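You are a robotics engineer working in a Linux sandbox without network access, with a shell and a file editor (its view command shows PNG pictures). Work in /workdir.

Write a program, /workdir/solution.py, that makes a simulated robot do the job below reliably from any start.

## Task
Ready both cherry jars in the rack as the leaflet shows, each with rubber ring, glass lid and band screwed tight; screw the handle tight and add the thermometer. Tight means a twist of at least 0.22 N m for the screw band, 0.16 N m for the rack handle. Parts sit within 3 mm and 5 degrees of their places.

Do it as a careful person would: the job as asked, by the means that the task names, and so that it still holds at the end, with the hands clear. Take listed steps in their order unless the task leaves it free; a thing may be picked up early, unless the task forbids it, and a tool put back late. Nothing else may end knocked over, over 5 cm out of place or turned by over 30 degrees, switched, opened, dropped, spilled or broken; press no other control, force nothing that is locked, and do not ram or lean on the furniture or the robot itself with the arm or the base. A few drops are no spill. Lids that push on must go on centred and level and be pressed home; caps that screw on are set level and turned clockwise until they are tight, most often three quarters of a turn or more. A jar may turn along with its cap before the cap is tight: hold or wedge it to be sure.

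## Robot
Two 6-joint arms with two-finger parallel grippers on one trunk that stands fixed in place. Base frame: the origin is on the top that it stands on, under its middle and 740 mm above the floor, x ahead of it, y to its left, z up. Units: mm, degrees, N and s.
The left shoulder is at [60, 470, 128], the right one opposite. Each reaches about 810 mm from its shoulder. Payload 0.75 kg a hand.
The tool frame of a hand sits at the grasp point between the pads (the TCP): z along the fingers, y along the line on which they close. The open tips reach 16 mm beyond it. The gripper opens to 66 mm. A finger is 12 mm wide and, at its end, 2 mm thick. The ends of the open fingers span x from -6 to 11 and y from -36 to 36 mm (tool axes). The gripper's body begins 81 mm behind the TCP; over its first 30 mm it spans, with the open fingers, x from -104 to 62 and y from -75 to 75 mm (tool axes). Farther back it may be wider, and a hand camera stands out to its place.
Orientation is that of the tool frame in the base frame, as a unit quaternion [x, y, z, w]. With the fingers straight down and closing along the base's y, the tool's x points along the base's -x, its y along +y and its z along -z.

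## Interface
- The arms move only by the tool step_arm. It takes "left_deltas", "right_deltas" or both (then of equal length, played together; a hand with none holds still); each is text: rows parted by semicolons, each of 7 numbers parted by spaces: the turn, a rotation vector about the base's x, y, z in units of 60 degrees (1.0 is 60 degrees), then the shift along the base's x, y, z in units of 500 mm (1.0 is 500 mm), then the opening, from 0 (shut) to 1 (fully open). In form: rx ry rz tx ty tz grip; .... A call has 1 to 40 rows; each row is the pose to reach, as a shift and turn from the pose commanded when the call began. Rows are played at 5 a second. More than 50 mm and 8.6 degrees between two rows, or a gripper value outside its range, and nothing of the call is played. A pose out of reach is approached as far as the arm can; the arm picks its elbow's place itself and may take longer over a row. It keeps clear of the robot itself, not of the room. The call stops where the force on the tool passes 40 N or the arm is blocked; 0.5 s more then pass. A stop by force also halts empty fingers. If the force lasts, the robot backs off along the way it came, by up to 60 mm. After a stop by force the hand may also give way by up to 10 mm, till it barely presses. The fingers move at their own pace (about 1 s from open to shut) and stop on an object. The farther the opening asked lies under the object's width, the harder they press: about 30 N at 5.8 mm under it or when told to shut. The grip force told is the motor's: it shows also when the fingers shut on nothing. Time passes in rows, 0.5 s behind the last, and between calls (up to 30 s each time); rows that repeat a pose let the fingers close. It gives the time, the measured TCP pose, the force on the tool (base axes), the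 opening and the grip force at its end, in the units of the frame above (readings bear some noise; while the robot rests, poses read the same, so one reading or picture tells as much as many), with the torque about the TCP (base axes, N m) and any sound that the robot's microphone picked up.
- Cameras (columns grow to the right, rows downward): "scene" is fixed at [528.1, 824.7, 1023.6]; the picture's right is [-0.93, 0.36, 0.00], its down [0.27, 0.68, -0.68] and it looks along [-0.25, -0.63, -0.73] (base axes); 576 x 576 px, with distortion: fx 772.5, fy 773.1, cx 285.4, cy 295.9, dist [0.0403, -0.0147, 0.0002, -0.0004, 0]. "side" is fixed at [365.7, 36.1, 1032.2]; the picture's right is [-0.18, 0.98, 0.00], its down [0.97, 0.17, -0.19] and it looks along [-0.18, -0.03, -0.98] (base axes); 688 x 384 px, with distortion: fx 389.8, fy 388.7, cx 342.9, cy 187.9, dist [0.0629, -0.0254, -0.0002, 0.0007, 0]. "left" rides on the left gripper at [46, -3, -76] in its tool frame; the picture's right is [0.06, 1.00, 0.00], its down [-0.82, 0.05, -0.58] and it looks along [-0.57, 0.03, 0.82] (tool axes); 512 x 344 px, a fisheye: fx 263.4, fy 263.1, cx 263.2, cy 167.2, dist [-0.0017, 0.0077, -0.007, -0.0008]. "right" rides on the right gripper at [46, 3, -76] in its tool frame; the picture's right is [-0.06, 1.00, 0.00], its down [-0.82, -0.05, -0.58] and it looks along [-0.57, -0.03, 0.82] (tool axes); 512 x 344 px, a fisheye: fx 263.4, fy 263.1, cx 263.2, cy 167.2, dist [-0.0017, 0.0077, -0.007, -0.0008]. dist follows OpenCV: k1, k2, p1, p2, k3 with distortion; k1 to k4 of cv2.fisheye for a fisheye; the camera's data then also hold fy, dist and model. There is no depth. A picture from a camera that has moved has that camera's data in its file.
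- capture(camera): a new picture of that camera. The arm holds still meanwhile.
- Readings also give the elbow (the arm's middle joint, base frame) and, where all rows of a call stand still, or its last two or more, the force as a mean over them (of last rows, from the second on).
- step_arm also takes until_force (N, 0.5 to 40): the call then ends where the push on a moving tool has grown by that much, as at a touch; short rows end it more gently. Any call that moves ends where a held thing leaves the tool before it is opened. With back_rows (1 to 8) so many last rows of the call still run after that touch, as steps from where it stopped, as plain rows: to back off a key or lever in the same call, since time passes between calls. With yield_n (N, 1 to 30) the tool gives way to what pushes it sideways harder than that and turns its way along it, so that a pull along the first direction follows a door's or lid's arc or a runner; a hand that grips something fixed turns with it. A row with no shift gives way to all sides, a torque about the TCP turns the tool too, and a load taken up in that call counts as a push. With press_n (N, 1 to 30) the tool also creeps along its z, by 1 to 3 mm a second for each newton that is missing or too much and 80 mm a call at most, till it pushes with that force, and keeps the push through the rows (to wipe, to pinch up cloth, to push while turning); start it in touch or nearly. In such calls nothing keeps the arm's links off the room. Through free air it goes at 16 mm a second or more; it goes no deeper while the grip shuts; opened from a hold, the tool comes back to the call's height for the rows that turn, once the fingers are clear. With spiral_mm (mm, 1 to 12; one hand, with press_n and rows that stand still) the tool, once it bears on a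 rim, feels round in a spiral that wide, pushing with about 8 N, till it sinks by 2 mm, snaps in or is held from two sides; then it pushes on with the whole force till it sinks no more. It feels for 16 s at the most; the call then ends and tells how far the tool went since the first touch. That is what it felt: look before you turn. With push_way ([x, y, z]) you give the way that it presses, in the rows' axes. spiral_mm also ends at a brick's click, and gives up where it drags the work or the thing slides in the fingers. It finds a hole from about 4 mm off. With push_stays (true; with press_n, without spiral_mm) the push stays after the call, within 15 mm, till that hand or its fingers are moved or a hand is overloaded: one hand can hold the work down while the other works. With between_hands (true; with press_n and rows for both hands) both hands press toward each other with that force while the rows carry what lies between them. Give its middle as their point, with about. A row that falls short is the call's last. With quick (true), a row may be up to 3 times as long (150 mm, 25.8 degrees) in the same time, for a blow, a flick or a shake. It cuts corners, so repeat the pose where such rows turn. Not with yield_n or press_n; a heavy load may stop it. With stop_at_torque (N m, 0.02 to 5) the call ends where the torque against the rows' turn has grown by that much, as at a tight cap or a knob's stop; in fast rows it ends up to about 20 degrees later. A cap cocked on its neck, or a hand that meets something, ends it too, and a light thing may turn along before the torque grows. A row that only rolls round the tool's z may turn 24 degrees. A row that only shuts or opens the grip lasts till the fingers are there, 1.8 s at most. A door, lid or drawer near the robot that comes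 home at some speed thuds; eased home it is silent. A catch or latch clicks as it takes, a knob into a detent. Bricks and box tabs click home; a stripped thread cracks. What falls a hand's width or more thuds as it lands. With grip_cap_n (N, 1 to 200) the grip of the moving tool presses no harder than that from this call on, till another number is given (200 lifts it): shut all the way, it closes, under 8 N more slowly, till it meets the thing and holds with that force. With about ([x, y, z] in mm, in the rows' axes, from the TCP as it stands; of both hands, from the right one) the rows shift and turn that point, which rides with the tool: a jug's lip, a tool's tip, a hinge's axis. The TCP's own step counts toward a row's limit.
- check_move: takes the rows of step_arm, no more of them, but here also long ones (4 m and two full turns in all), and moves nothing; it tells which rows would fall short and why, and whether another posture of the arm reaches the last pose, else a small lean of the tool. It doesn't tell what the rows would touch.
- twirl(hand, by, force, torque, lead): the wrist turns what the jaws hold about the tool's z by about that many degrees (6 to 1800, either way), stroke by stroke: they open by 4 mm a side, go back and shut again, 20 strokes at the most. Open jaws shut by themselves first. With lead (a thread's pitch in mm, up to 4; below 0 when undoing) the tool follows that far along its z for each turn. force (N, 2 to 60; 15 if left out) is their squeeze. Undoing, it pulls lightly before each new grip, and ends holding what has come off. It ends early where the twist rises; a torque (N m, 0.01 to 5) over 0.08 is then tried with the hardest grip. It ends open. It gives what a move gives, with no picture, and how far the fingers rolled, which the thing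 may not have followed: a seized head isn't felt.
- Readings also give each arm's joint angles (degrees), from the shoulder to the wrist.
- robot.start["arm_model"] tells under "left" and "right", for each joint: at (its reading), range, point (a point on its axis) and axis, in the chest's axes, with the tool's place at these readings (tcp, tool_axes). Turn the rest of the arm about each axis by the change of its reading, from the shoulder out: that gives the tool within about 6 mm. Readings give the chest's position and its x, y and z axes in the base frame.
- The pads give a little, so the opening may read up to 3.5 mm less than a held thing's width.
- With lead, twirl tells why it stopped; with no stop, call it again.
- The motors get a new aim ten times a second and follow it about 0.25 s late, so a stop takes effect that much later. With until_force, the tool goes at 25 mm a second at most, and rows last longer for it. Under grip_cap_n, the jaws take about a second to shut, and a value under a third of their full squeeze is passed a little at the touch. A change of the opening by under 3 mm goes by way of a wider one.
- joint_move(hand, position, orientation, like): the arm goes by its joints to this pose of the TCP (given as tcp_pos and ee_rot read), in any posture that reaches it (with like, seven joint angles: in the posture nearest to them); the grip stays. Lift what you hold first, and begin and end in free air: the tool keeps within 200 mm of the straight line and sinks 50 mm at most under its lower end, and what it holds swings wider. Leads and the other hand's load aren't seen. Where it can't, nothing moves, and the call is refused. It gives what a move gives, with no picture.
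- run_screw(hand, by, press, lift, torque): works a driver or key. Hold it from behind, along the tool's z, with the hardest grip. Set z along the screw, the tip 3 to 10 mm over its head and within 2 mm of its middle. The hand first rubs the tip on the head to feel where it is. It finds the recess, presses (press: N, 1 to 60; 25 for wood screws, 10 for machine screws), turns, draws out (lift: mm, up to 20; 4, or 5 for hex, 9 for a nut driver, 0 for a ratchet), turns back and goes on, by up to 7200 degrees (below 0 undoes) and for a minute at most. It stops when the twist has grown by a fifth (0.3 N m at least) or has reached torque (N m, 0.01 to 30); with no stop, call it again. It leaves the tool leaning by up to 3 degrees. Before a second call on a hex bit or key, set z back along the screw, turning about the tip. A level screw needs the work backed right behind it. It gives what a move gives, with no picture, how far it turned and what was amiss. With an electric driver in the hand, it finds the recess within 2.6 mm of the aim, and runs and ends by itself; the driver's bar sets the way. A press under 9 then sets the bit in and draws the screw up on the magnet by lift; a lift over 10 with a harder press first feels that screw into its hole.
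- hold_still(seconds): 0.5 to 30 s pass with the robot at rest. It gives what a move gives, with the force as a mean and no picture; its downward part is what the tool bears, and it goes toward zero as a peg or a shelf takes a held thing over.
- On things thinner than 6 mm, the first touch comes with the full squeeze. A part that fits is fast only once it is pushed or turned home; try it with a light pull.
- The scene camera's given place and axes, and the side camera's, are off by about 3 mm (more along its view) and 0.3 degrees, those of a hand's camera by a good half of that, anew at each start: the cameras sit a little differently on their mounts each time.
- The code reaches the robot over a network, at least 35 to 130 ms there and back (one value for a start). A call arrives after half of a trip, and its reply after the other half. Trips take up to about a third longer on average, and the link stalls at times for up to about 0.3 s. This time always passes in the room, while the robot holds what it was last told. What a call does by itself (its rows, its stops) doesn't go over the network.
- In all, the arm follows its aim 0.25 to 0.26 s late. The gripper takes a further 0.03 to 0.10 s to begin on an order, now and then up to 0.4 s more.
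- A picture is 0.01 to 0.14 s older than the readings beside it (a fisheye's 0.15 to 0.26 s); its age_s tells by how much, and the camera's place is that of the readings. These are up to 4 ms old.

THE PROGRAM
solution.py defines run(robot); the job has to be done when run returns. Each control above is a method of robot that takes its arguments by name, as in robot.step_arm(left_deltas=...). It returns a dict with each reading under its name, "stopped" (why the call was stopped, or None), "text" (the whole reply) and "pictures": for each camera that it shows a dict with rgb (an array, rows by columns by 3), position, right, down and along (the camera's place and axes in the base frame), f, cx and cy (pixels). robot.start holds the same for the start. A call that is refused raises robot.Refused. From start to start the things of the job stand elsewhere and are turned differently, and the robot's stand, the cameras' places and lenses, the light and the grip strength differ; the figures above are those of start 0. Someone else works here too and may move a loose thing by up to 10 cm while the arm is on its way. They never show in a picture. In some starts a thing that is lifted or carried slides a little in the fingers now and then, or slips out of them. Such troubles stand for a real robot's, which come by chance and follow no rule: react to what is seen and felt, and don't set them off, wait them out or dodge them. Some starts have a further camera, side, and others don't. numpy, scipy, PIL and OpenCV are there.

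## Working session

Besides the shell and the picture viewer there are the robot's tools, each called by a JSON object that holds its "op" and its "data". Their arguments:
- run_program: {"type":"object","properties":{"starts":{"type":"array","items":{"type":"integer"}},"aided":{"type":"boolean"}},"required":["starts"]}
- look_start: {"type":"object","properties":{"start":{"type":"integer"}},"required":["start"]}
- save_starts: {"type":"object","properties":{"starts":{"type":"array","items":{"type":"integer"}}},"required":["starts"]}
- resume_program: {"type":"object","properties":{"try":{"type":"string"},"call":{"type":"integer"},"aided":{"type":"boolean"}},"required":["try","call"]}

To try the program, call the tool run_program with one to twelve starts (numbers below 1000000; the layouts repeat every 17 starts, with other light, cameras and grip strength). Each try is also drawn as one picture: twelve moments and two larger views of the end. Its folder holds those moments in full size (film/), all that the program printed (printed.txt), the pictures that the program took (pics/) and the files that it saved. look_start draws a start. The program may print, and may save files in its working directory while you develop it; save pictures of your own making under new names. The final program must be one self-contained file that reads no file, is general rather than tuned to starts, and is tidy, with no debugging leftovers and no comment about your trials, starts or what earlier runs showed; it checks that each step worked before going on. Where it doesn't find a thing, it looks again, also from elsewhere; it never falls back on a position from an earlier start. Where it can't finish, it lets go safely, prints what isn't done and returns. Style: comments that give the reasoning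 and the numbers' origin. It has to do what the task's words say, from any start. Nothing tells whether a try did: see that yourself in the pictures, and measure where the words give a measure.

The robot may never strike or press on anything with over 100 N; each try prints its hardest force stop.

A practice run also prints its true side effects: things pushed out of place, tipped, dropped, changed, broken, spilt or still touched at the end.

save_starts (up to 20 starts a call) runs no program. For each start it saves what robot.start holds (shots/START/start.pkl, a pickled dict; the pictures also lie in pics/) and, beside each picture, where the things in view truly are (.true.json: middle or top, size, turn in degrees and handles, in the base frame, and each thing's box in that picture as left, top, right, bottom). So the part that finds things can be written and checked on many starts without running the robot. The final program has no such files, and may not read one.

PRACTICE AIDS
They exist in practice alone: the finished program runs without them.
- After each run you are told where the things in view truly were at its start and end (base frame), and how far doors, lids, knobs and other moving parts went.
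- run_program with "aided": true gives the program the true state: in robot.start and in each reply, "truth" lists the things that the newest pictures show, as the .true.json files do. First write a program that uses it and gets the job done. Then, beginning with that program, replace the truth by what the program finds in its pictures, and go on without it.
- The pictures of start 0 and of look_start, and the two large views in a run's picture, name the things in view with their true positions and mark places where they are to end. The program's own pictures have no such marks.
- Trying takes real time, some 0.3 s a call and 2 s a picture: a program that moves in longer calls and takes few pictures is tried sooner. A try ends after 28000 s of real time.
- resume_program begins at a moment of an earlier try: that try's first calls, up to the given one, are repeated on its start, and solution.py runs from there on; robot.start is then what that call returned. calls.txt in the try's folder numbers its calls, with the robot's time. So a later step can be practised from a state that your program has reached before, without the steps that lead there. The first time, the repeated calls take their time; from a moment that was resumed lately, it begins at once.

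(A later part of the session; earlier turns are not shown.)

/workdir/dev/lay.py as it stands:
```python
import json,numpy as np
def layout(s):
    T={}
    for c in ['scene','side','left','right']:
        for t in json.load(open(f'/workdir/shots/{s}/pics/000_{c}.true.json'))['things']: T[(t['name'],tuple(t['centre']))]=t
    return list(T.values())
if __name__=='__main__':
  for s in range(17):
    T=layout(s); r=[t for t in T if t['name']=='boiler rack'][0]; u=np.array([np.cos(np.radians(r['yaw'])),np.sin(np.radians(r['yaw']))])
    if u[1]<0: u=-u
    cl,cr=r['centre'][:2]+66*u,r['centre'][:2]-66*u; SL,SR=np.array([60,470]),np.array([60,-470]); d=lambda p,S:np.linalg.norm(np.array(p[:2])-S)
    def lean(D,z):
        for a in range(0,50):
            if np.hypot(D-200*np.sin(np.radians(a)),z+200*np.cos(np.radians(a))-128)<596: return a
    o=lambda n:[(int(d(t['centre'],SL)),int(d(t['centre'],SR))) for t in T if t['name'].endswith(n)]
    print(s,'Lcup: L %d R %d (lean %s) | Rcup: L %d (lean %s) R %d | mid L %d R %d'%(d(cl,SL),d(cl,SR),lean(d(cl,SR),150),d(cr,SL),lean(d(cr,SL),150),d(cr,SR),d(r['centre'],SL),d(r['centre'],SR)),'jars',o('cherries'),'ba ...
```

```bash
cd /workdir; cat src/x4.py; cat dev/fake.py; cat dev/lib.py; cat dev/sh.py; ls runs; ls runs/009_start2 | head -20
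```

```text
STIFF = np.array([0.75, 4.6, 4.0, 0.17, 0.65, 0.18]) / DEG
def resumed(robot, run):
    old = pickle.load(open('/workdir/runs/%s/log.pkl' % run, 'rb'))[0][2]
    now = robot.start; robot.start = old
    job = STATE['job'] = Job(robot)
    E, job.rack = pickle.load(open('/workdir/runs/%s/cal.pkl' % run, 'rb'))
    for a in job.arms: a.errors = E[a.side]; a.read(now)
    for t in TRUTH:
        for k in KINDS:
            if t['name'] == NAMES.get(k.name, k.name):
                part = Part(k, [t['centre'][0] + 4, t['centre'][1] + 0.7, t['foot_top_z'][0]], support=2.0)
                (job.fitted if job.in_rack(part) else job.loose).append(part)
    return job
def cmd(arm, qs, **o):
    p0, a0 = arm.chain(qs[0])[:2]
    return arm.call([(turn_of(a @ a0.T), p - p0) for p, a in (arm.chain(q)[:2] for q in qs[1:])], **o)
def yaws(c):
    return ' '.join('%s z%d y%d t%d xy%d,%d' % (t['name'][-4:], t['centre'][2], t['yaw'], t['tilt'], *t['centre'][:2]) for t in TRUTH if apart(t['centre'], c) < 80 and t['name'][-4:] in ('ries', 'band', 'rack'))
def run(robot):
    robot = Logged(robot)
    try:
        job = resumed(robot, '009_start2'); L, R = job.arms
        band = [p for p in job.fitted if p.kind is BAND][0]
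        L.asked_opening = 66; L.grip(66); L.rise(40, 6)
        def grab(roll):
            axes = pointing(bearing(band.foot - R.shoulder) + roll)
            job.move(R, band.top + 28 * UP, axes)
            b = measure(band, [R.look()], shift=(4, 4, 3)); dbg('band', b.foot, b.support, off_truth(b))
            R.lower(np.array(BAND.pinch), b.at(17), 0.8)
            R.grip(0, grip_cap_n=200); dbg('grip', R.opening, R.where(BAND.pinch) - b.at(17), yaws(b.foot))
            return b
        for roll, presses in ((100, [0, 0, 10, 10, 20]), (100, [20, 20, 30, 30, 30])):
            b = grab(roll * DEG)
            q0 = R.q + R.lead; q = q0.copy(); J = R.miss(R.q, *R.chain(R.q)[:2])[1]
            for F in presses:
                off = J[:3].T @ (-F * UP) / 1000 / STIFF
                q1 = np.r_[(q0 + off)[:5], q[5]]
                cmd(R, np.linspace(q, q1, 5)); q = q1
                dbg('press', F, R.where(BAND.pinch) - b.at(17), R.force, R.torque, yaws(b.foot))
                for k in range(4):
                    q1 = q + np.r_[0, 0, 0, 0, 0, 10 * DEG]
                    cmd(R, list(np.linspace(q, q1, 4)) + [q1]); q = q1
                    dbg('  roll %.1f lag %.2f' % (R.q[5] / DEG, (R.q[5] - q[5]) / DEG), R.where(BAND.pinch) - b.at(17), R.force, R.torque, R.opening, yaws(b.foot))
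            q1 = np.r_[q0[:5], R.q[5]]; cmd(R, np.linspace(q, q1, 5))
            R.grip(66); R.rise(35, 6); dbg('off', yaws(b.foot))
    except Exception:
        traceback.print_exc()
    finally:
        dump()
# dry run: ideal arm with play, perception replaced by the layout's truth; checks planning on all layouts
import sys,pickle,json,time,numpy as np
sys.path.insert(0,'/workdir'); sys.path.insert(0,'/workdir/dev')
import solution as S
from lay import layout
from scipy.spatial.transform import Rotation as Rot
class Fake:
    class Refused(Exception): pass
    def __init__(s,n):
        s.start=pickle.load(open(f'/workdir/shots/{n}/start.pkl','rb')); s.T=s.start['truth']=layout(n); s.st={k:v for k,v in s.start.items() if k not in('pictures','text')}; s.arm={h:S.Arm(s,h) for h in('left','right')}; s.n=0; s.rows=0; s.pics=0; s.width=0
    def step_arm(s,**k):
        s.n+=1
        for h,a in s.arm.items():
            if h+'_deltas' not in k: continue
            p0,R0=a.pose(); pp,RR=p0,R0; rows=k[h+'_deltas'].split(';'); assert len(rows)<=40; s.rows+=len(rows)
            for r in rows:
                v=np.array(r.split(),float); p=p0+v[3:6]*500; R=S.spin(v[:3]*60*S.DEG)@R0
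                assert np.linalg.norm(p-pp)<50 and np.linalg.norm(S.turn_of(R@RR.T))<8.6*S.DEG; pp,RR=p,R
                qc=a.joints_for(p,R,a.q); a.q=qc; a.qr=np.clip(getattr(a,'qr',qc),qc-.8*S.PLAY,qc+.8*S.PLAY)
                assert abs(qc[5])<175*S.DEG and qc[4]<126*S.DEG and qc[2]>2*S.DEG,qc/S.DEG
            a.qr=a.qr+.15*(qc-a.qr)
            pr,Rr=a.pose(a.qr); q=np.insert(a.qr,2,0)/S.DEG
            s.st.update({h+'_tcp_pos':pr,h+'_ee_rot':Rot.from_matrix(Rr).as_quat(),h+'_joint angles':q,h+'_opening':max(v[6]*66,s.width if v[6]==0 else 0)})
        return dict(s.st)
    def twirl(s,**k): return dict(s.st,text='')
    def capture(s,camera): s.pics+=1; return dict(pictures=s.start['pictures'],stopped=None)
def dry(n,verbose):
    f=Fake(n); rk=[t for t in f.T if t['name']=='boiler rack'][0]; rack=np.array([*rk['centre'][:2],rk['yaw']*S.DEG])
    S.dump=lambda:None
    S.dbg=lambda *a: print(*[round(float(x),1) if isinstance(x,float) else x for x in a]) if a[0] in verbose else None
    S.fit_mount=lambda *a:np.zeros(3); S.match_holes=lambda *a:(rack,[0],None); S.calibrate=lambda a,m,s,r:(rack,[0]); S.has_colour=lambda *a:True
    S.holes_near=lambda *a:([0],0,np.zeros(3)); S.plainly_shows=lambda *a:False
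    def measure(g,*a,**k): f.width=g.kind.width; return S.Part(g.kind,g.foot,g.axis,1.)
    S.measure=measure
    gone=[]
    def spot(view,kind,area):
        return [S.Part(kind,[*t['centre'][:2],kind.rest],support=1.) for t in f.T if t['name']==S.NAMES.get(kind.name,kind.name) and all(S.apart(t['centre'],g)>5 for g in gone)]
    S.spot=spot
    take=S.Job.__dict__.get('_take') or S.Job.take; S.Job._take=take
    def t2(self,arm,part,held): gone.append(part.foot); return take(self,arm,part,held)
    S.Job.take=t2
    S.across_ribs=lambda v,r:next((t['yaw'] for t in f.T if t['name']=='ring board'),-80)*S.DEG
    t0=time.time(); S.run(f); print('start',n,'calls',f.n,'rows',f.rows,'pics',f.pics,'%.0fs'%(time.time()-t0),flush=True)
if __name__=='__main__':
    for n in sys.argv[2:]: dry(int(n),sys.argv[1].split(','))
import sys, pickle, glob, os, numpy as np
sys.path.insert(0,'/workdir/dev')
for f in sorted(glob.glob('/workdir/src/[a-w]_*.py')):
    if 'dev_' not in f: exec(compile(open(f).read(),f,'exec'))
np.set_printoptions(precision=2, suppress=True, linewidth=220)
def dbg(*a): pass
class R: pass
def load(run):
    LOG=pickle.load(open('/workdir/runs/%s/log.pkl'%run,'rb'))
    r=R(); r.start=LOG[0][2]
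    arms={s:Arm(r,s) for s in('left','right')}
    return LOG,arms
def views_of(LOG,arms,want=None):
    out={}; truth=LOG[0][2].get('truth')
    for i,(n,k,o) in enumerate(LOG):
        if 'left_tcp_pos' in o:
            for a in arms.values(): a.read(o)
        truth=o.get('truth') or truth
        if n=='capture' and k['camera'] in arms and (want is None or want(i)):
            v=View(o['pictures'][k['camera']],arms[k['camera']]); v.raw=o['pictures'][k['camera']]['rgb']; v.truth=truth; v.i=i; out[i]=v
    return out
def big(v,box,scale,curves=(),pts=()):
    x0,y0,x1,y1=[int(b) for b in box]
    M=np.array([[scale,0,-(x0)*scale],[0,scale,-(y0)*scale]],float)
    im=cv2.warpAffine(np.ascontiguousarray(v.raw[...,::-1]),M,(int((x1-x0)*scale),int((y1-y0)*scale)),flags=cv2.INTER_CUBIC)
    C=[(0,255,0),(255,255,0),(0,255,255),(255,0,255),(255,128,0),(0,128,255),(255,255,255)]
    for c,col in zip(curves,C*5):
        for p in (v.project(c)-[x0,y0])*scale: cv2.circle(im,(int(round(p[0])),int(round(p[1]))),1,col,-1)
    for p in pts: cv2.circle(im,tuple(int(round(t)) for t in (p-[x0,y0])*scale),2,(0,0,255),-1)
    cv2.putText(im,str(v.i),(2,12),0,.45,(0,255,255))
    return im
def around(v,p,half,size=480,curves=(),pts=()):
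    c=v.project(np.array(p,float)); return cv2.resize(big(v,(c[0]-half,c[1]-half,c[0]+half,c[1]+half),size/2/half,curves,pts),(size,size))
def circ(c,r,z=None,n=60):
    t=np.linspace(0,2*np.pi,n,endpoint=False); c=np.array([c[0],c[1],c[2] if z is None else z],float)
    return c+r*np.stack([np.cos(t),np.sin(t),0*t],1)
def sheet(ims,ncols,name):
    while len(ims)%ncols: ims.append(np.zeros_like(ims[0]))
    cv2.imwrite('/workdir/v/'+name,np.vstack([np.hstack(ims[i:i+ncols]) for i in range(0,len(ims),ncols)]))
FLIP=np.array([7, 11, 12, 13, 8, 9, 10, 0, 4, 5, 6, 1, 2, 3])
NAMES = {'jar': 'open jar of cherries', 'thermometer': 'bottling thermometer'}
def getrun(run,want=None):
    LOG,arms=load(run); E,rack=pickle.load(open('/workdir/runs/%s/cal.pkl'%run,'rb'))
    for k in arms: arms[k].errors=E[k]
    return LOG,arms,rack,views_of(LOG,arms,(lambda i:i in want) if want else None)
def drawn(v,part,half=None,size=380,walls=None):
    cs=[part.foot+p@swing(UP,part.axis).T for w,p in outline(part,v,walls or part.kind.walls)]
    c=part.at((walls or part.kind.walls)[0].high); half=half or 263*1.5*part.kind.radius/np.linalg.norm(c-v.p)+6
    im=around(v,c,half,size,cs); cv2.putText(im,'%.2f'%part.support,(2,26),0,.45,(0,255,255)); return im
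def resid(v,part,walls=None,window=3):
    out=[]
    for wall,points in outline(part,v,walls or part.kind.walls):
        world=part.foot+points@swing(UP,part.axis).T
        px,n=v.across(world,np.cross(world-part.foot,part.axis)/wall.radius); keep=v.shows(px)
        off,sl=v.edges(wall.channel,px,n,window,wall.sign)
        ang=(np.arctan2(points[:,1],points[:,0])-bearing(v.p-part.foot))/DEG%360; o=np.argsort(ang)
        out.append('r%.1f: '%wall.radius+' '.join('%d:%.1f/%d'%(ang[k],off[k],sl[k]) for k in o[::3] if keep[k]))
    return '\n   '.join(out)
# sh.py run out ncols scale idx[:x0,y0,x1,y1] ...
import sys,pickle,cv2,numpy as np
LOG=pickle.load(open('/workdir/runs/%s/log.pkl'%sys.argv[1],'rb')); nc=int(sys.argv[3]); sc=float(sys.argv[4]); ims=[]
items=[]
for a in sys.argv[5:]:
    i,_,box=a.partition(':')
    if '-' in i:
        lo,hi=map(int,i.split('-')); items+=[(j,box) for j in range(lo,min(hi+1,len(LOG))) if LOG[j][0]=='capture']
    else: items.append((int(i),box))
for i,box in items:
    n,k,o=LOG[i]; im=o['pictures'][k['camera']]['rgb'][...,::-1]
    if box: x0,y0,x1,y1=map(int,box.split(',')); im=im[y0:y1,x0:x1]
    im=cv2.resize(np.ascontiguousarray(im),None,fx=sc,fy=sc,interpolation=cv2.INTER_CUBIC if sc>=1 else cv2.INTER_AREA); cv2.putText(im,'%d %s'%(i,k['camera'][0]),(2,14),0,.5,(0,255,255)); ims.append(im)
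h=max(i.shape[0] for i in ims); w=max(i.shape[1] for i in ims); ims=[cv2.copyMakeBorder(i,0,h-i.shape[0],0,w-i.shape[1],0) for i in ims]
while len(ims)%nc: ims.append(np.zeros_like(ims[0]))
cv2.imwrite('/workdir/v/'+sys.argv[2],np.vstack([np.hstack(ims[i:i+nc]) for i in range(0,len(ims),nc)]))
002_start12
003_start0
004_start2
004_start3
004_start9
005_start2
005_start9
006_start2
007_start2
008_start3
009_start2
010_start2
011_start2
cal.pkl
calls.txt
dev.txt
film
film.png
log.pkl
pics
printed.txt
solution.py
```

View /workdir/start0/pics/000_scene.png

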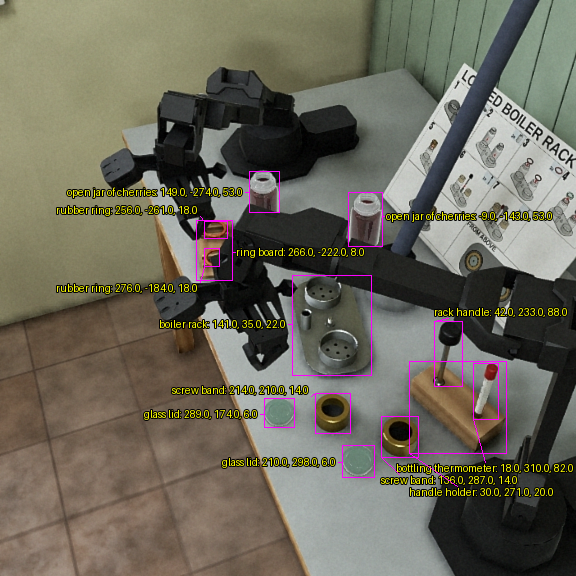

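```bash
cd /workdir; grep -v '   lower' runs/009_start2/dev.txt | cut -c1-260 | head -150
```

```text
5 left [143.98 123.33 238.14] (array([190.43,  -8.95,   1.56]), 12)
8 left [241.18  23.48 228.03] (array([192.96,  -8.07,   1.57]), 11)
11 left [207.85  46.22 220.04] (array([191.78,  -9.01,   1.57]), 14)
14 left [151.9  143.08 234.3 ] (array([190.16,  -6.23,   1.56]), 10)
17 left [151.36  33.73 220.04] (array([191.67, -11.76,   1.56]), 14)
20 left [130.7   -1.18 228.03] (array([194.25, -13.11,   1.56]), 14)
20 rack [185.52 -19.33] 90.56 [0.21 0.19 0.21 0.28 0.14 0.09]
40 right [ 154.38 -141.47  238.14] (array([204.39, -29.75,   1.56]), 12)
43 right [125.75 -26.76 228.03] (array([203.56, -22.76,   1.55]), 14)
46 right [146.21 -61.79 220.04] (array([202.38, -28.19,   1.56]), 14)
49 right [ 146.11 -171.14  234.3 ] (array([201.33, -30.19,   1.57]), 8)
52 right [202.63 -74.61 220.04] (array([202.58, -26.1 ,   1.55]), 12)
55 right [236.08 -52.05 228.03] (array([199.52, -29.66,   1.54]), 11)
55 rack [190.77 -17.1 ] 91.18 [0.21 0.19 0.22 0.28 0.14 0.1  0.32 0.13 0.15 0.25 0.22 0.2 ]
73 right [158.06 -28.07 168.14] (array([190.24, -17.31,   1.59]), 13)
76 right [159.66 -64.47 148.43] (array([190.5 , -17.34,   1.59]), 12)
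79 right [190.   -29.83 143.8 ] None
82 right [197.4  -73.38 148.43] (array([190.46, -17.37,   1.59]), 9)
85 right [216.62 -39.94 168.14] (array([190.73, -17.2 ,   1.59]), 12)
85 rack [189.84 -16.36] 91.06 [0.21 0.2  0.23 0.29 0.15 0.1  0.32 0.16 0.17 0.27 0.2  0.23 0.21 0.2  0.28 0.19]
92 left [216.15   5.96 168.14] (array([190.42, -16.46,   1.59]), 14)
95 left [197.6   39.78 148.43] (array([190.22, -16.33,   1.59]), 8)
98 left [189.33  -3.61 143.8 ] None
101 left [159.7   31.64 148.43] (array([190.12, -16.33,   1.59]), 12)
104 left [157.36  -4.73 168.14] (array([190.14, -16.33,   1.59]), 14)
104 rack [190.2  -16.98] 91.03 [0.21 0.25 0.18 0.28 0.18 0.12 0.33 0.18 0.17 0.28 0.19 0.22 0.22 0.21 0.31 0.2  0.32 0.19 0.12 0.16]
104 tube [np.int64(20), np.int64(0)]
104 glass lid [343.79 179.61  -0.7 ] 0.5 ('off', array([ 0.8, -3.4, -0.4]), [0.0, 13.0], 'tilt', 0)
104 glass lid [327.5   60.78   0.32] 2.5 ('off', array([ 3.5, -0.2,  0.6]), [0.0, 13.0], 'tilt', 0)
104 screw band [243.14 201.53  -0.08] 2.5 ('off', array([ 1.1, -2.5,  0.1]), [0.0, 29.0], 'tilt', 0)
104 screw band [158.07 177.85   1.09] 2.5 ('off', array([ 0.1, -1.2,  1.2]), [0.0, 29.0], 'tilt', 0)
104 thermometer [ 63.61 308.61   5.58] 2.5 ('off', array([ 2.6, -1.4, -0.4]), [6.0, 158.0], 'tilt', 0)
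104 thermometer [286.71  -2.05   6.39] 0.88 ('off', array([ 225.7, -312. ,    0.4]), [6.0, 158.0], 'tilt', 0)
104 rack handle [ 37.47 232.65   4.77] 1.81 ('off', array([ 0.5, -1.3, -1.7]), [6.0, 169.0], 'tilt', 0)
104 rack handle [123.07 -36.57   5.3 ] 0.67 ('off', array([  86.1, -270.6,   -1.2]), [6.0, 169.0], 'tilt', 0)
104 jar [  96.61 -212.89   -0.36] 2.5 ('off', array([ 4.6,  0.1, -0.4]), [0.0, 106.0], 'tilt', 0)
104 rubber ring [ 309.8  -214.11   19.38] 2.5 ('off', array([3.8, 0.9, 2.9]), [16.0, 20.0], 'tilt', 0)
104 rack handle [ 181.17 -197.24    1.82] 0.33 ('off', array([ 144.2, -431.2,   -4.7]), [6.0, 169.0], 'tilt', 0)
104 jar [ 186.68 -299.3    -1.23] 2.5 ('off', array([ 5.7,  1.7, -1.2]), [0.0, 106.0], 'tilt', 0)
104 rubber ring [ 284.38 -289.51   18.83] 2.5 ('off', array([4.4, 1.5, 2.3]), [16.0, 20.0], 'tilt', 0)
104 ===== jar right [189.01  49.01   8.  ] 76.03 0.0
111 cup (7, array([0.42, 0.08, 0.  ]))
111 fetch jar [  96.61 -212.89   -0.36] gap 37 heading 82 lean 0
117 close [  95.81 -212.62    0.93] 0.0 ('off', array([ 15.8, -75.6,   0.9]), [0.0, 106.0], 'tilt', 0)
117 fetch jar [ 186.68 -299.3    -1.23] gap 61 heading 53 lean 0
123 close [ 183.92 -300.21    0.69] 1.0 ('off', array([2.9, 0.8, 0.7]), [0.0, 106.0], 'tilt', 0)
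134 gripped 47.0 [-0.26 -0.56 -0.26]
141 in hand [ 5.07 -0.11 97.85] [ 1.83 -0.11 -0.88] top [ 0.14  0.08 -0.87] tilt 1.84 0.97 ('off', array([ 4.5, -0.4,  1.2]), [40.0, 147.0], 'tilt', 1)
166 inserted jar [0.86 0.21 0.85] ([185.0, 48.0, 61.0], [8.0, 114.0], 0, 139.0)
171 inspect jar [190.26  49.26   7.9 ] 1.0 ('off', array([ 5.1,  0.9, -0.1]), [8.0, 114.0], 'tilt', 0)
171 ===== jar right [191.39 -82.97   8.  ] 71.24 0.0
174 cup (7, array([-0.13, -0.4 ,  0.  ]))
174 fetch jar [  83.68 -132.71   -2.53] gap 47 heading 86 lean 0
180 close [  84.23 -135.99    0.72] 1.0 ('off', array([4.2, 1. , 0.7]), [0.0, 106.0], 'tilt', 0)
191 gripped 47.6 [ 0.23  0.7  -0.49]
197 in hand [ 5.01 -0.08 97.29] [ 1.29 -0.08 -1.22] top [ 0.17  0.11 -1.22] tilt 0.49 0.89 ('off', array([ 3.9, -0.6,  0.7]), [46.0, 153.0], 'tilt', 1)
222 inserted jar [0.48 2.16 1.32] ([188.0, -82.0, 61.0], [8.0, 115.0], 0, 72.0)
227 inspect jar [191.8  -81.29   8.24] 1.0 ('off', array([4.6, 0.6, 0.2]), [8.0, 114.0], 'tilt', 0)
227 ===== rubber ring right [189.01  49.01 104.  ] 76.03 0.0
230 inspect jar [190.02  48.66   8.08] 1.0 ('off', array([4.9, 0.6, 0.1]), [8.0, 114.0], 'tilt', 0)
230 fetch rubber ring [ 307.56 -215.9    18.93] gap 40 heading 46 lean 0
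238 close [ 308.53 -214.77   17.48] 0.55 ('off', array([2.5, 0.2, 1. ]), [16.0, 20.0], 'tilt', 0)
245 gripped 46.7 [ 0.08 -0.09  0.16]
251 in hand [ 2.64  0.04 13.49] [-1.44  0.04 -0.67] top [-1.32 -0.02 -0.67] tilt 2.29 0.51 ('off', array([ 5.1,  1.3, -0.1]), [136.0, 142.0], 'tilt', 1)
269 inserted rubber ring [0.12 0.7  2.5 ] ([186.0, 48.0, 108.0], [106.0, 111.0], 0, 138.0)
274 inspect rubber ring [191.3   49.87 104.51] 0.54 ('off', array([4.3, 0.9, 0. ]), [104.0, 108.0], 'tilt', 0)
274 ===== rubber ring right [191.39 -82.97 104.  ] 71.24 0.0
279 inspect jar [191.57 -81.96   8.43] 1.0 ('off', array([4.5, 0.1, 0.4]), [8.0, 114.0], 'tilt', 0)
279 fetch rubber ring [ 281.94 -290.84   18.67] gap 100 heading 39 lean 0
287 close [ 282.16 -290.18   17.72] 0.59 ('off', array([2.2, 0.8, 1.2]), [16.0, 20.0], 'tilt', 0)
294 gripped 47.0 [-0.49 -0.08  0.11]
300 in hand [ 4.09  0.14 12.64] [ 0.58  0.14 -1.47] top [ 0.55  0.08 -1.47] tilt 1.11 0.56 ('off', array([4. , 0.9, 0.9]), [132.0, 137.0], 'tilt', 1)
316 inserted rubber ring [-1.15  1.01  3.53] ([187.0, -82.0, 108.0], [105.0, 112.0], 4, 133.0)
321 inspect rubber ring [192.4  -82.71 104.51] 0.53 ('off', array([4.4, 1.3, 0. ]), [104.0, 108.0], 'tilt', 0)
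321 ===== glass lid left [191.39 -82.97 107.  ] -76.62 8.0
327 inspect rubber ring [192.21 -83.16 105.  ] 0.53 ('off', array([4.2, 0.8, 0.5]), [104.0, 108.0], 'tilt', 0)
327 fetch glass lid [327.5   60.78   0.32] gap 16 heading -57 lean 8
335 close [327.86  61.85   0.73] 1.0 ('off', array([3.9, 0.9, 1. ]), [0.0, 13.0], 'tilt', 0)
349 gripped 46.7 [-0.42 -0.29 -2.62]
355 in hand [ 5.28  0.14 15.51] [ 0.72  0.14 -0.8 ] top [ 0.85  0.07 -0.82] tilt 0.67 0.89 ('off', array([4.3, 0.5, 0.7]), [132.0, 145.0], 'tilt', 0)
375 inserted glass lid [-0.09 -0.76  1.23] ([188.0, -84.0, 114.0], [108.0, 121.0], 0, 95.0)
380 inspect glass lid [191.89 -82.97 108.62] 0.65 ('off', array([3.8, 1.2, 0.9]), [108.0, 121.0], 'tilt', 0)
380 ===== glass lid left [189.01  49.01 107.  ] -72.95 0.0
383 inspect rubber ring [190.31  48.73 105.35] 0.53 ('off', array([ 3.3, -0.3,  0.8]), [104.0, 108.0], 'tilt', 0)
383 fetch glass lid [343.79 179.61  -0.7 ] gap 47 heading -46 lean 0
391 close [346.01 183.59   1.28] 1.0 ('off', array([3. , 0.6, 1.5]), [0.0, 13.0], 'tilt', 0)
399 gripped 46.7 [-0.37 -0.54  0.11]
405 in hand [ 3.42  0.1  18.41] [-0.21  0.1  -0.7 ] top [-0.17  0.13 -0.7 ] tilt 0.7 0.86 ('off', array([4. , 0.2, 1.2]), [133.0, 146.0], 'tilt', 1)
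422 inserted glass lid [ 0.53 -1.98 -1.56] ([187.0, 47.0, 114.0], [108.0, 121.0], 0, 37.0)
427 inspect glass lid [189.83  45.07 101.76] 0.44 ('off', array([ 6.8, -2.7, -6. ]), [108.0, 121.0], 'tilt', 0)
427 ===== screw band left [191.39 -82.97 102.  ] -76.62 8.0
430 inspect glass lid [191.65 -82.15 109.58] 0.65 ('off', array([3.6, 2.1, 1.8]), [108.0, 121.0], 'tilt', 0)
430 fetch screw band [243.14 201.53  -0.08] gap 22 heading -26 lean 8
438 close [245.77 204.31   1.9 ] 0.85 ('off', array([3.8, 0.3, 2.1]), [0.0, 29.0], 'tilt', 0)
447 gripped 53.4 [0.18 0.48 0.26]
453 in hand [ 4.16  0.74 23.26] [ 0.84  0.74 -0.81] top [ 0.44 -0.11 -0.74] tilt 2.49 0.65 ('off', array([4.4, 1.9, 0.8]), [128.0, 158.0], 'tilt', 1)
481 inserted screw band [ 0.54  0.09 -0.61] ([188.0, -84.0, 115.0], [100.0, 129.0], 1, 108.0)
481 before screw r rack [186, -17, 22] y91.0 t0 | erries [187, -84, 61] y72.0 t1 | r ring [188, -84, 106] y133.0 t1 | ss lid [188, -84, 115] y95.0 t1 | erries [184, 48, 61] y141.0 t0 | r ring [184, 48, 106] y139.0 t0 | ss lid [183, 48, 114] y35.0 t0 | w band [
482 TEXT the arm has no room for the strokes ['fingers rolled: 164.0', 'strokes: 5', 'stopped: the arm has no room for the strokes']
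482 twirl 
right_finger_force: 0.0
right_joint angles: [6.2, -29.5, 0.0, 109.9, -2.2, 99.7, 8.1]
right_elbow: [-36.0, -479.8, 418.2]
chest position: [-0.1, -0.0, 128.0]
chest axes: [[1.0, 0.0, 0.0], [0.0, 1.0, 0.0], [0.0, 0.0, 1.0]]
fingers rolled: 164.0
strokes: 5
stopped: the arm has no room for the strokes [194.88 -88.59 108.78] r rack [186, -18, 22] y91.0 t0 | erries [187, -82, 61] y23.0 t0 | r ring [187, -82, 106] y85.0 t0 | ss lid [187, -82, 114] y46.0 t0 | erries [184, 48, 61] y141.0 t0 | r ring [184, 48, 106] y13
483 TEXT the grip shut on nothing ['fingers rolled: 140.0', 'strokes: 3', 'stopped: the grip shut on nothing']
483 twirl ening: 65.8
right_finger_force: 0.0
right_joint angles: [6.2, -29.5, 0.0, 109.9, -2.2, 99.7, 8.1]
right_elbow: [-36.0, -479.8, 418.2]
chest position: [-0.1, -0.0, 128.0]
chest axes: [[1.0, 0.0, 0.0], [0.0, 1.0, 0.0], [0.0, 0.0, 1.0]]
fingers rolled: 140.0
strokes: 3
stopped: the grip shut on nothing [202.05 -84.75 117.88] r rack [186, -18, 22] y91.0 t0 | erries [185, -89, 64] y-24.0 t8 | r ring [182, -95, 109] y37.0 t8 | ss lid [182, -96, 117] y-2.0 t8 | erries [184, 48, 61] y141.0 t0 | r ring [184, 48, 106] y139.0 t0 | s
488 inspect screw band [197.71 -90.78 108.76] 0.33 ('off', array([ 8.8, -1.8, 10.2]), [98.0, 126.0], 'tilt', 0)
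488 ===== screw band left [189.01  49.01 102.  ] -72.95 0.0
492 inspect glass lid [190.67  44.43  99.83] 0.44 ('off', array([ 7.7, -3.3, -7.9]), [108.0, 121.0], 'tilt', 0)
492 fetch screw band [158.07 177.85   1.09] gap 25 heading -31 lean 0
500 close [160.74 179.26   2.06] 0.74 ('off', array([2.7, 0.3, 2.2]), [0.0, 29.0], 'tilt', 0)
510 gripped 53.1 [-0.24  0.37 -0.01]
516 in hand [ 1.61  0.26 23.19] [ 1.35  0.26 -0.8 ] top [ 0.83  0.11 -0.79] tilt 1.4 0.62 ('off', array([3.9, 1.7, 1.8]), [134.0, 163.0], 'tilt', 1)
547 inserted screw band [ 0.07 -2.2   7.17] ([187.0, 41.0, 124.0], [94.0, 154.0], 28, 48.0)
550 in hand [ 3.12 -0.09 22.25] [ 1.51 -0.34 -0.94] top [ 1.53 -0.25 -0.94] tilt 2.47 0.06 ('off', array([2.9, 3.8, 0.7]), [117.0, 177.0], 'tilt', 28)
567 inserted screw band [-0.35 -1.24  8.19] ([188.0, 40.0, 124.0], [92.0, 156.0], 33, 46.0)
570 in hand [ 5.24 -0.54 21.06] [ 2.13 -0.45 -1.19] top [ 2.12 -0.41 -1.19] tilt 0.74 0.02 ('off', array([1.4, 6.1, 1.8]), [112.0, 178.0], 'tilt', 34)
589 inserted screw band [ 0.59 -2.44  7.89] ([190.0, 36.0, 123.0], [87.0, 158.0], 41, 44.0)
592 in hand [ 5.35 -0.3  19.84] [ 0.11  0.24 -1.22] top [ 0.05  0.26 -1.22] tilt 0.37 0.06 ('off', array([1.1, 6. , 2.4]), [108.0, 179.0], 'tilt', 42)
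625 inserted screw band [-2.45  1.69 -7.  ] ([188.0, 33.0, 121.0], [82.0, 159.0], 51, 40.0)
625 before screw r rack [186, -17, 22] y91.0 t0 | erries [187, -85, 61] y-26.0 t0 | r ring [186, -85, 106] y36.0 t0 | ss lid [187, -84, 114] y-3.0 t0 | erries [184, 51, 61] y140.0 t1 | r ring [183, 51, 106] y140.0 t1 | ss lid [183, 52, 115] y38.0 t1 | w band [
626 TEXT the arm has no room for the strokes ['fingers rolled: 153.0', 'strokes: 5', 'stopped: the arm has no room for the strokes']
626 twirl 
right_finger_force: 0.0
right_joint angles: [6.2, -29.5, 0.0, 109.9, -2.2, 99.7, 8.1]
right_elbow: [-36.0, -479.8, 418.2]
chest position: [-0.1, -0.0, 128.0]
chest axes: [[1.0, 0.0, 0.0], [0.0, 1.0, 0.0], [0.0, 0.0, 1.0]]
fingers rolled: 153.0
strokes: 5
stopped: the arm has no room for the strokes [189.8   50.78  90.39] r rack [186, -17, 22] y91.0 t0 | erries [187, -85, 61] y-26.0 t0 | r ring [186, -85, 106] y36.0 t0 | ss lid [187, -85, 114] y-3.0 t0 | erries [186, 49, 61] y22.0 t1 | r ring [187, 50, 106] y21
627 TEXT None ['fingers rolled: 360.0', 'strokes: 4']
627 twirl ue: [-0.02, -0.02, -0.01]
right_opening: 65.8
right_finger_force: 0.0
right_joint angles: [6.2, -29.5, 0.0, 109.9, -2.2, 99.7, 8.1]
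right_elbow: [-36.0, -479.8, 418.2]
chest position: [-0.1, -0.0, 128.0]
```

```bash
cd /workdir; cat dev/lay.py; cat runs/011_start2/dev.txt | cut -c1-230 | head -70
```

```text
import json,numpy as np
def layout(s):
    T={}
    for c in ['scene','side','left','right']:
        for t in json.load(open(f'/workdir/shots/{s}/pics/000_{c}.true.json'))['things']: T[(t['name'],tuple(t['centre']))]=t
    return list(T.values())
if __name__=='__main__':
  for s in range(17):
    T=layout(s); r=[t for t in T if t['name']=='boiler rack'][0]; u=np.array([np.cos(np.radians(r['yaw'])),np.sin(np.radians(r['yaw']))])
    if u[1]<0: u=-u
    cl,cr=r['centre'][:2]+66*u,r['centre'][:2]-66*u; SL,SR=np.array([60,470]),np.array([60,-470]); d=lambda p,S:np.linalg.norm(np.array(p[:2])-S)
    def lean(D,z):
        for a in range(0,50):
            if np.hypot(D-200*np.sin(np.radians(a)),z+200*np.cos(np.radians(a))-128)<596: return a
    o=lambda n:[(int(d(t['centre'],SL)),int(d(t['centre'],SR))) for t in T if t['name'].endswith(n)]
    print(s,'Lcup: L %d R %d (lean %s) | Rcup: L %d (lean %s) R %d | mid L %d R %d'%(d(cl,SL),d(cl,SR),lean(d(cl,SR),150),d(cr,SL),lean(d(cr,SL),150),d(cr,SR),d(r['centre'],SL),d(r['centre'],SR)),'jars',o('cherries'),'bands',o('band'),'hd',o('handle'))
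9 band [192.72 -83.11 100.84] 0.9 ('off', array([4.7, 0.9, 1. ]), [100.0, 128.0], 'tilt', 0)
10    lower [ 0.7   0.62 27.11] owed 1.7 [-0.2 -2.6  0.4]
11    lower [-0.11  1.95 25.3 ] owed 0.2 [1.4 0.7 4. ]
12    lower [-0.43  0.57 21.43] owed 0.0 [0.7 1.6 2.4]
13    lower [-0.51  0.62 18.8 ] owed 0.0 [-0.1  0.8  1.8]
14    lower [-0.05  0.62 16.56] owed 0.0 [-0.2  0.1  1.8]
15    lower [-0.16 -0.41 14.87] owed 0.0 [0.7 1.  3.1]
16    lower [-0.1  -0.49 11.03] owed 0.0 [0.7 1.  2.4]
17    lower [ 0.26 -0.02  8.36] owed 0.0 [1.  1.3 2.6]
18    lower [0.29 0.69 5.79] owed 0.0 [-0.2  0.6  3.9]
19    lower [0.17 0.26 3.35] owed 0.0 [0.9 1.4 2.3]
20    lower [ 0.11 -0.3  -0.64] owed 0.0 [0.2 1.8 3.5]
21 grip 53.1 [ 0.42 -0.15 -0.93] rack z22 y91 t0 xy186,-17 ries z61 y72 t0 xy188,-84 band z114 y107 t0 xy188,-84
22 press 0 [ 0.41 -0.19 -0.96] [-0.5 -0.4  5. ] [ 0.13 -0.04 -0.02] rack z22 y91 t0 xy186,-17 ries z61 y72 t0 xy188,-84 band z114 y107 t0 xy188,-84
23   roll -87.7 lag -0.58 [ 0.39 -0.25 -1.04] [0.7 0.9 7.5] [-0.05  0.09  0.01] 53.1 rack z22 y91 t0 xy186,-17 ries z61 y72 t0 xy188,-84 band z114 y98 t0 xy188,-84
24   roll -77.4 lag -0.28 [ 0.29 -0.31 -1.2 ] [0.2 1.7 8.7] [-0.13  0.17  0.03] 53.1 rack z22 y91 t0 xy186,-17 ries z61 y72 t0 xy188,-84 band z114 y88 t0 xy188,-84
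25   roll -67.1 lag 0.03 [ 0.2  -0.39 -1.18] [1.5 2.7 9.9] [-0.19  0.1   0.04] 53.1 rack z22 y91 t0 xy186,-17 ries z61 y72 t0 xy188,-84 band z114 y78 t0 xy188,-84
26   roll -56.8 lag 0.33 [ 0.08 -0.56 -1.21] [ 0.8 -1.   6. ] [0.06 0.11 0.05] 53.1 rack z22 y91 t0 xy186,-17 ries z61 y71 t0 xy188,-84 band z114 y68 t0 xy188,-84
27 press 0 [ 0.07 -0.56 -1.21] [-0.3 -0.6  5.7] [0.06 0.07 0.06] rack z22 y91 t0 xy186,-17 ries z61 y71 t0 xy188,-84 band z114 y68 t0 xy188,-84
28   roll -46.9 lag 0.20 [-0.14 -1.07 -1.3 ] [ 0.3 -2.9  1.8] [ 0.18 -0.06  0.  ] 53.1 rack z22 y91 t0 xy186,-17 ries z61 y70 t0 xy188,-84 band z114 y58 t0 xy188,-84
29   roll -36.7 lag 0.37 [-0.46 -2.02 -1.45] [ 0.5 -3.5  2.9] [0.15 0.07 0.05] 52.8 rack z22 y91 t0 xy186,-17 ries z61 y68 t0 xy188,-85 band z114 y48 t0 xy188,-85
30   roll -26.6 lag 0.52 [-1.64 -2.51 -1.49] [-2.1 -5.3  1.7] [ 0.2  -0.08  0.07] 52.8 rack z22 y91 t0 xy186,-17 ries z61 y68 t0 xy187,-85 band z114 y39 t0 xy187,-85
31   roll -16.6 lag 0.53 [-2.08 -2.76 -1.55] [-2.3 -5.4  1. ] [0.23 0.19 0.02] 52.8 rack z22 y91 t0 xy186,-17 ries z61 y68 t0 xy187,-85 band z114 y29 t1 xy187,-86
32 press 10 [-1.45 -2.48 -2.35] [ 1.1  1.3 14.4] [-0.15  0.07 -0.01] rack z22 y91 t0 xy186,-17 ries z61 y68 t0 xy187,-85 band z113 y29 t0 xy187,-85
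33   roll -6.6 lag 0.48 [-1.98 -2.83 -3.82] [ 1.5  0.1 12. ] [0.01 0.01 0.07] 52.8 rack z22 y91 t0 xy186,-17 ries z61 y68 t0 xy187,-85 band z113 y21 t0 xy187,-85
34   roll 3.6 lag 0.71 [-2.34 -2.72 -4.04] [ 0.4 -1.6  9.4] [0.24 0.03 0.08] 52.8 rack z22 y91 t0 xy186,-18 ries z61 y68 t0 xy187,-85 band z113 y11 t0 xy187,-85
35   roll 13.4 lag 0.49 [-2.65 -2.66 -4.17] [-0.6 -1.5 10.3] [0.23 0.09 0.08] 52.8 rack z22 y91 t0 xy186,-18 ries z61 y68 t0 xy187,-85 band z113 y1 t0 xy187,-85
36   roll 23.2 lag 0.28 [-3.03 -2.37 -4.35] [-0.1 -1.5  9.7] [0.25 0.1  0.11] 52.8 rack z22 y91 t0 xy186,-18 ries z61 y68 t0 xy187,-85 band z113 y-9 t0 xy187,-85
37 press 10 [-2.92 -2.39 -4.43] [ 0.2 -2.2 10.9] [0.27 0.04 0.07] rack z22 y91 t0 xy186,-18 ries z61 y68 t0 xy187,-85 band z113 y-9 t0 xy187,-85
38   roll 33.2 lag 0.31 [-3.25 -2.12 -4.61] [ 0.  -2.1 10.5] [0.38 0.12 0.03] 52.8 rack z22 y91 t0 xy186,-18 ries z61 y68 t0 xy187,-85 band z113 y-19 t0 xy187,-85
39   roll 42.9 lag 0.02 [-3.36 -1.87 -4.69] [-0.5 -2.3  9.6] [0.33 0.15 0.07] 52.8 rack z22 y91 t0 xy186,-18 ries z61 y68 t0 xy187,-85 band z113 y-28 t0 xy187,-85
40   roll 53.1 lag 0.21 [-3.74 -1.75 -5.01] [1.4 2.2 8.4] [0.29 0.03 0.08] 52.8 rack z22 y91 t0 xy186,-18 ries z61 y68 t0 xy187,-85 band z113 y-39 t0 xy187,-85
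41   roll 62.9 lag -0.02 [-3.79 -1.36 -5.18] [0.2 2.8 8.7] [0.28 0.08 0.07] 52.8 rack z22 y91 t0 xy186,-18 ries z61 y68 t0 xy187,-85 band z113 y-48 t0 xy187,-85
42 press 20 [-3.75 -1.19 -5.55] [ 1.6  5.4 18.3] [0.07 0.1  0.05] rack z22 y91 t0 xy186,-18 ries z61 y68 t0 xy187,-85 band z112 y-49 t0 xy187,-85
43   roll 72.9 lag 0.01 [-4.59 -1.16 -8.6 ] [ 2.2  6.8 14.9] [0.25 0.05 0.05] 52.8 rack z22 y91 t0 xy186,-18 ries z61 y68 t0 xy187,-85 band z112 y-57 t0 xy187,-85
44   roll 82.9 lag 0.01 [ -4.82  -0.92 -10.35] [ 3.   7.5 12.6] [ 0.4  -0.05  0.09] 52.8 rack z22 y91 t0 xy186,-18 ries z61 y67 t0 xy187,-86 band z112 y-66 t0 xy186,-86
45   roll 92.7 lag -0.19 [ -4.8   -0.83 -10.68] [ 1.9  4.7 12.2] [ 0.45 -0.08  0.07] 52.8 rack z22 y91 t0 xy186,-18 ries z61 y67 t0 xy187,-86 band z112 y-76 t0 xy186,-86
46   roll 102.3 lag -0.58 [ -4.79  -0.85 -11.12] [ 2.   6.8 12. ] [ 0.29 -0.08  0.06] 52.8 rack z22 y91 t0 xy186,-19 ries z61 y67 t0 xy186,-86 band z112 y-86 t0 xy186,-87
49 off rack z22 y91 t0 xy186,-20 ries z61 y67 t0 xy185,-86 band z112 y-86 t0 xy185,-86
55 band [190.39 -84.72  99.07] 0.91 ('off', array([5.4, 1.3, 1.2]), [98.0, 126.0], 'tilt', 0)
56    lower [ 3.    0.82 22.56] owed 0.0 [1.8 2.4 2.6]
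57    lower [ 0.57  0.15 18.95] owed 0.0 [1.5 3.4 1.6]
58    lower [-1.62  0.23 16.19] owed 0.0 [1.  2.8 2.6]
59    lower [-1.34  0.48 14.58] owed 0.0 [0.  2.9 3.1]
60    lower [-0.2  -0.1  12.18] owed 0.0 [0.1 2.3 2.3]
61    lower [ 0.13  0.69 10.62] owed 0.0 [-0.5  1.6  3.2]
62    lower [ 0.02 -0.18  7.85] owed 0.0 [-0.3  1.3  3.3]
63    lower [0.06 0.18 3.95] owed 0.0 [0.3 0.4 2.8]
64    lower [0.12 0.78 1.62] owed 0.0 [0.9 1.3 3. ]
65    lower [ 0.1   0.13 -0.98] owed 0.0 [-0.1  0.5  2.2]
66 grip 52.5 [ 0.09 -0.   -1.36] rack z22 y91 t0 xy186,-20 ries z61 y67 t0 xy185,-86 band z112 y-86 t0 xy185,-86
67 press 20 [-0.22 -0.6  -4.24] [ 3.6  6.8 20.1] [-0.03 -0.03  0.04] rack z22 y91 t0 xy186,-20 ries z61 y67 t0 xy185,-86 band z112 y-87 t0 xy185,-86
68   roll -87.0 lag -0.42 [-0.13 -1.23 -5.13] [ 4.6  7.1 18.5] [ 0.05 -0.07  0.01] 52.5 rack z22 y91 t0 xy186,-20 ries z61 y66 t0 xy185,-86 band z112 y-97 t0 xy185,-87
69   roll -76.8 lag -0.23 [-0.09 -1.93 -5.47] [ 4.2  6.3 18.9] [ 0.15 -0.05  0.04] 52.5 rack z22 y91 t0 xy186,-20 ries z61 y65 t0 xy185,-87 band z112 y-107 t0 xy185,-87
70   roll -66.7 lag -0.09 [-0.22 -2.22 -5.79] [ 4.6  4.5 19. ] [ 0.14 -0.1   0.03] 52.5 rack z22 y91 t0 xy186,-20 ries z61 y65 t0 xy185,-87 band z112 y-117 t0 xy185,-87
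71   roll -56.5 lag 0.09 [-0.38 -2.41 -6.04] [ 3.8  3.6 16.6] [ 0.19 -0.15  0.07] 52.5 rack z22 y91 t0 xy186,-20 ries z61 y65 t0 xy185,-87 band z112 y-127 t0 xy185,-87
72 press 20 [-0.36 -2.41 -6.04] [ 3.7  4.  16.1] [ 0.23 -0.11  0.06] rack z22 y91 t0 xy186,-20 ries z61 y65 t0 xy185,-87 band z112 y-127 t0 xy185,-87
73   roll -46.1 lag 0.47 [-0.53 -2.66 -6.25] [ 5.9  7.5 18.3] [ 0.03 -0.06  0.01] 52.5 rack z22 y91 t0 xy186,-20 ries z61 y64 t0 xy185,-87 band z112 y-137 t0 xy185,-87
74   roll -35.8 lag 0.80 [-0.93 -2.72 -6.6 ] [ 2.8  0.5 15.2] [ 0.32 -0.09  0.03] 52.5 rack z22 y91 t0 xy186,-20 ries z61 y64 t0 xy185,-87 band z112 y-147 t0 xy185,-88
75   roll -26.1 lag 0.49 [-1.23 -2.87 -6.81] [ 3.8  2.3 15.8] [ 0.32 -0.22  0.04] 52.5 rack z22 y91 t0 xy186,-20 ries z61 y64 t0 xy185,-87 band z111 y-157 t1 xy185,-88
76   roll -16.1 lag 0.49 [-1.6  -3.09 -6.98] [ 3.   1.2 14.8] [ 0.24 -0.15  0.06] 52.5 rack z22 y90 t0 xy186,-20 ries z61 y64 t1 xy185,-87 band z111 y-167 t1 xy185,-88
77 press 30 [ -1.93  -6.32 -16.47] [ 7.1  6.9 16.2] [ 0.01 -0.09 -0.01] rack z22 y90 t0 xy186,-20 ries z61 y64 t1 xy185,-87 band z112 y-169 t1 xy184,-88
78   roll -6.3 lag 0.30 [ -2.62  -6.85 -18.02] [ 2.9  2.  13.7] [ 0.32 -0.25  0.16] 51.9 rack z22 y90 t0 xy186,-20 ries z61 y63 t1 xy185,-88 band z112 y-178 t1 xy185,-89
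79   roll 3.4 lag -0.02 [ -3.23  -7.11 -17.66] [ 2.7  0.6 13.9] [ 0.34 -0.15  0.21] 51.3 rack z22 y90 t0 xy186,-20 ries z62 y54 t2 xy185,-88 band z112 y172 t2 xy184,-89
80   roll 13.4 lag -0.03 [ -4.84  -6.57 -17.66] [ 3.1  0.6 13.5] [0.48 0.   0.22] 51.3 rack z22 y90 t0 xy186,-20 ries z62 y44 t2 xy185,-88 band z112 y162 t2 xy183,-89
81   roll 23.1 lag -0.32 [ -6.51  -5.52 -17.23] [ 1.2  0.6 14.1] [0.45 0.14 0.22] 51.3 rack z22 y90 t0 xy186,-20 ries z62 y35 t3 xy184,-88 band z112 y152 t3 xy182,-88
82 press 30 [ -6.55  -5.46 -17.33] [ 1.7  0.5 14. ] [0.45 0.12 0.14] rack z22 y90 t0 xy186,-20 ries z62 y34 t3 xy184,-88 band z112 y152 t3 xy182,-88
83   roll 33.2 lag -0.22 [ -7.79  -4.78 -17.06] [ 1.9  2.8 15.5] [0.47 0.2  0.23] 51.3 rack z22 y90 t0 xy186,-20 ries z62 y25 t3 xy184,-88 band z112 y142 t3 xy181,-88
84   roll 42.6 lag -0.81 [-10.17  -4.04 -16.85] [ 0.8  3.  15.1] [0.67 0.25 0.35] 51.3 rack z22 y90 t0 xy186,-20 ries z63 y16 t4 xy182,-87 band z113 y132 t4 xy179,-87
85   roll 52.8 lag -0.62 [-11.35  -3.01 -16.9 ] [ 0.3  5.4 14. ] [0.84 0.33 0.3 ] 51.3 rack z22 y90 t0 xy186,-21 ries z63 y7 t5 xy182,-88 band z113 y122 t5 xy178,-87
```

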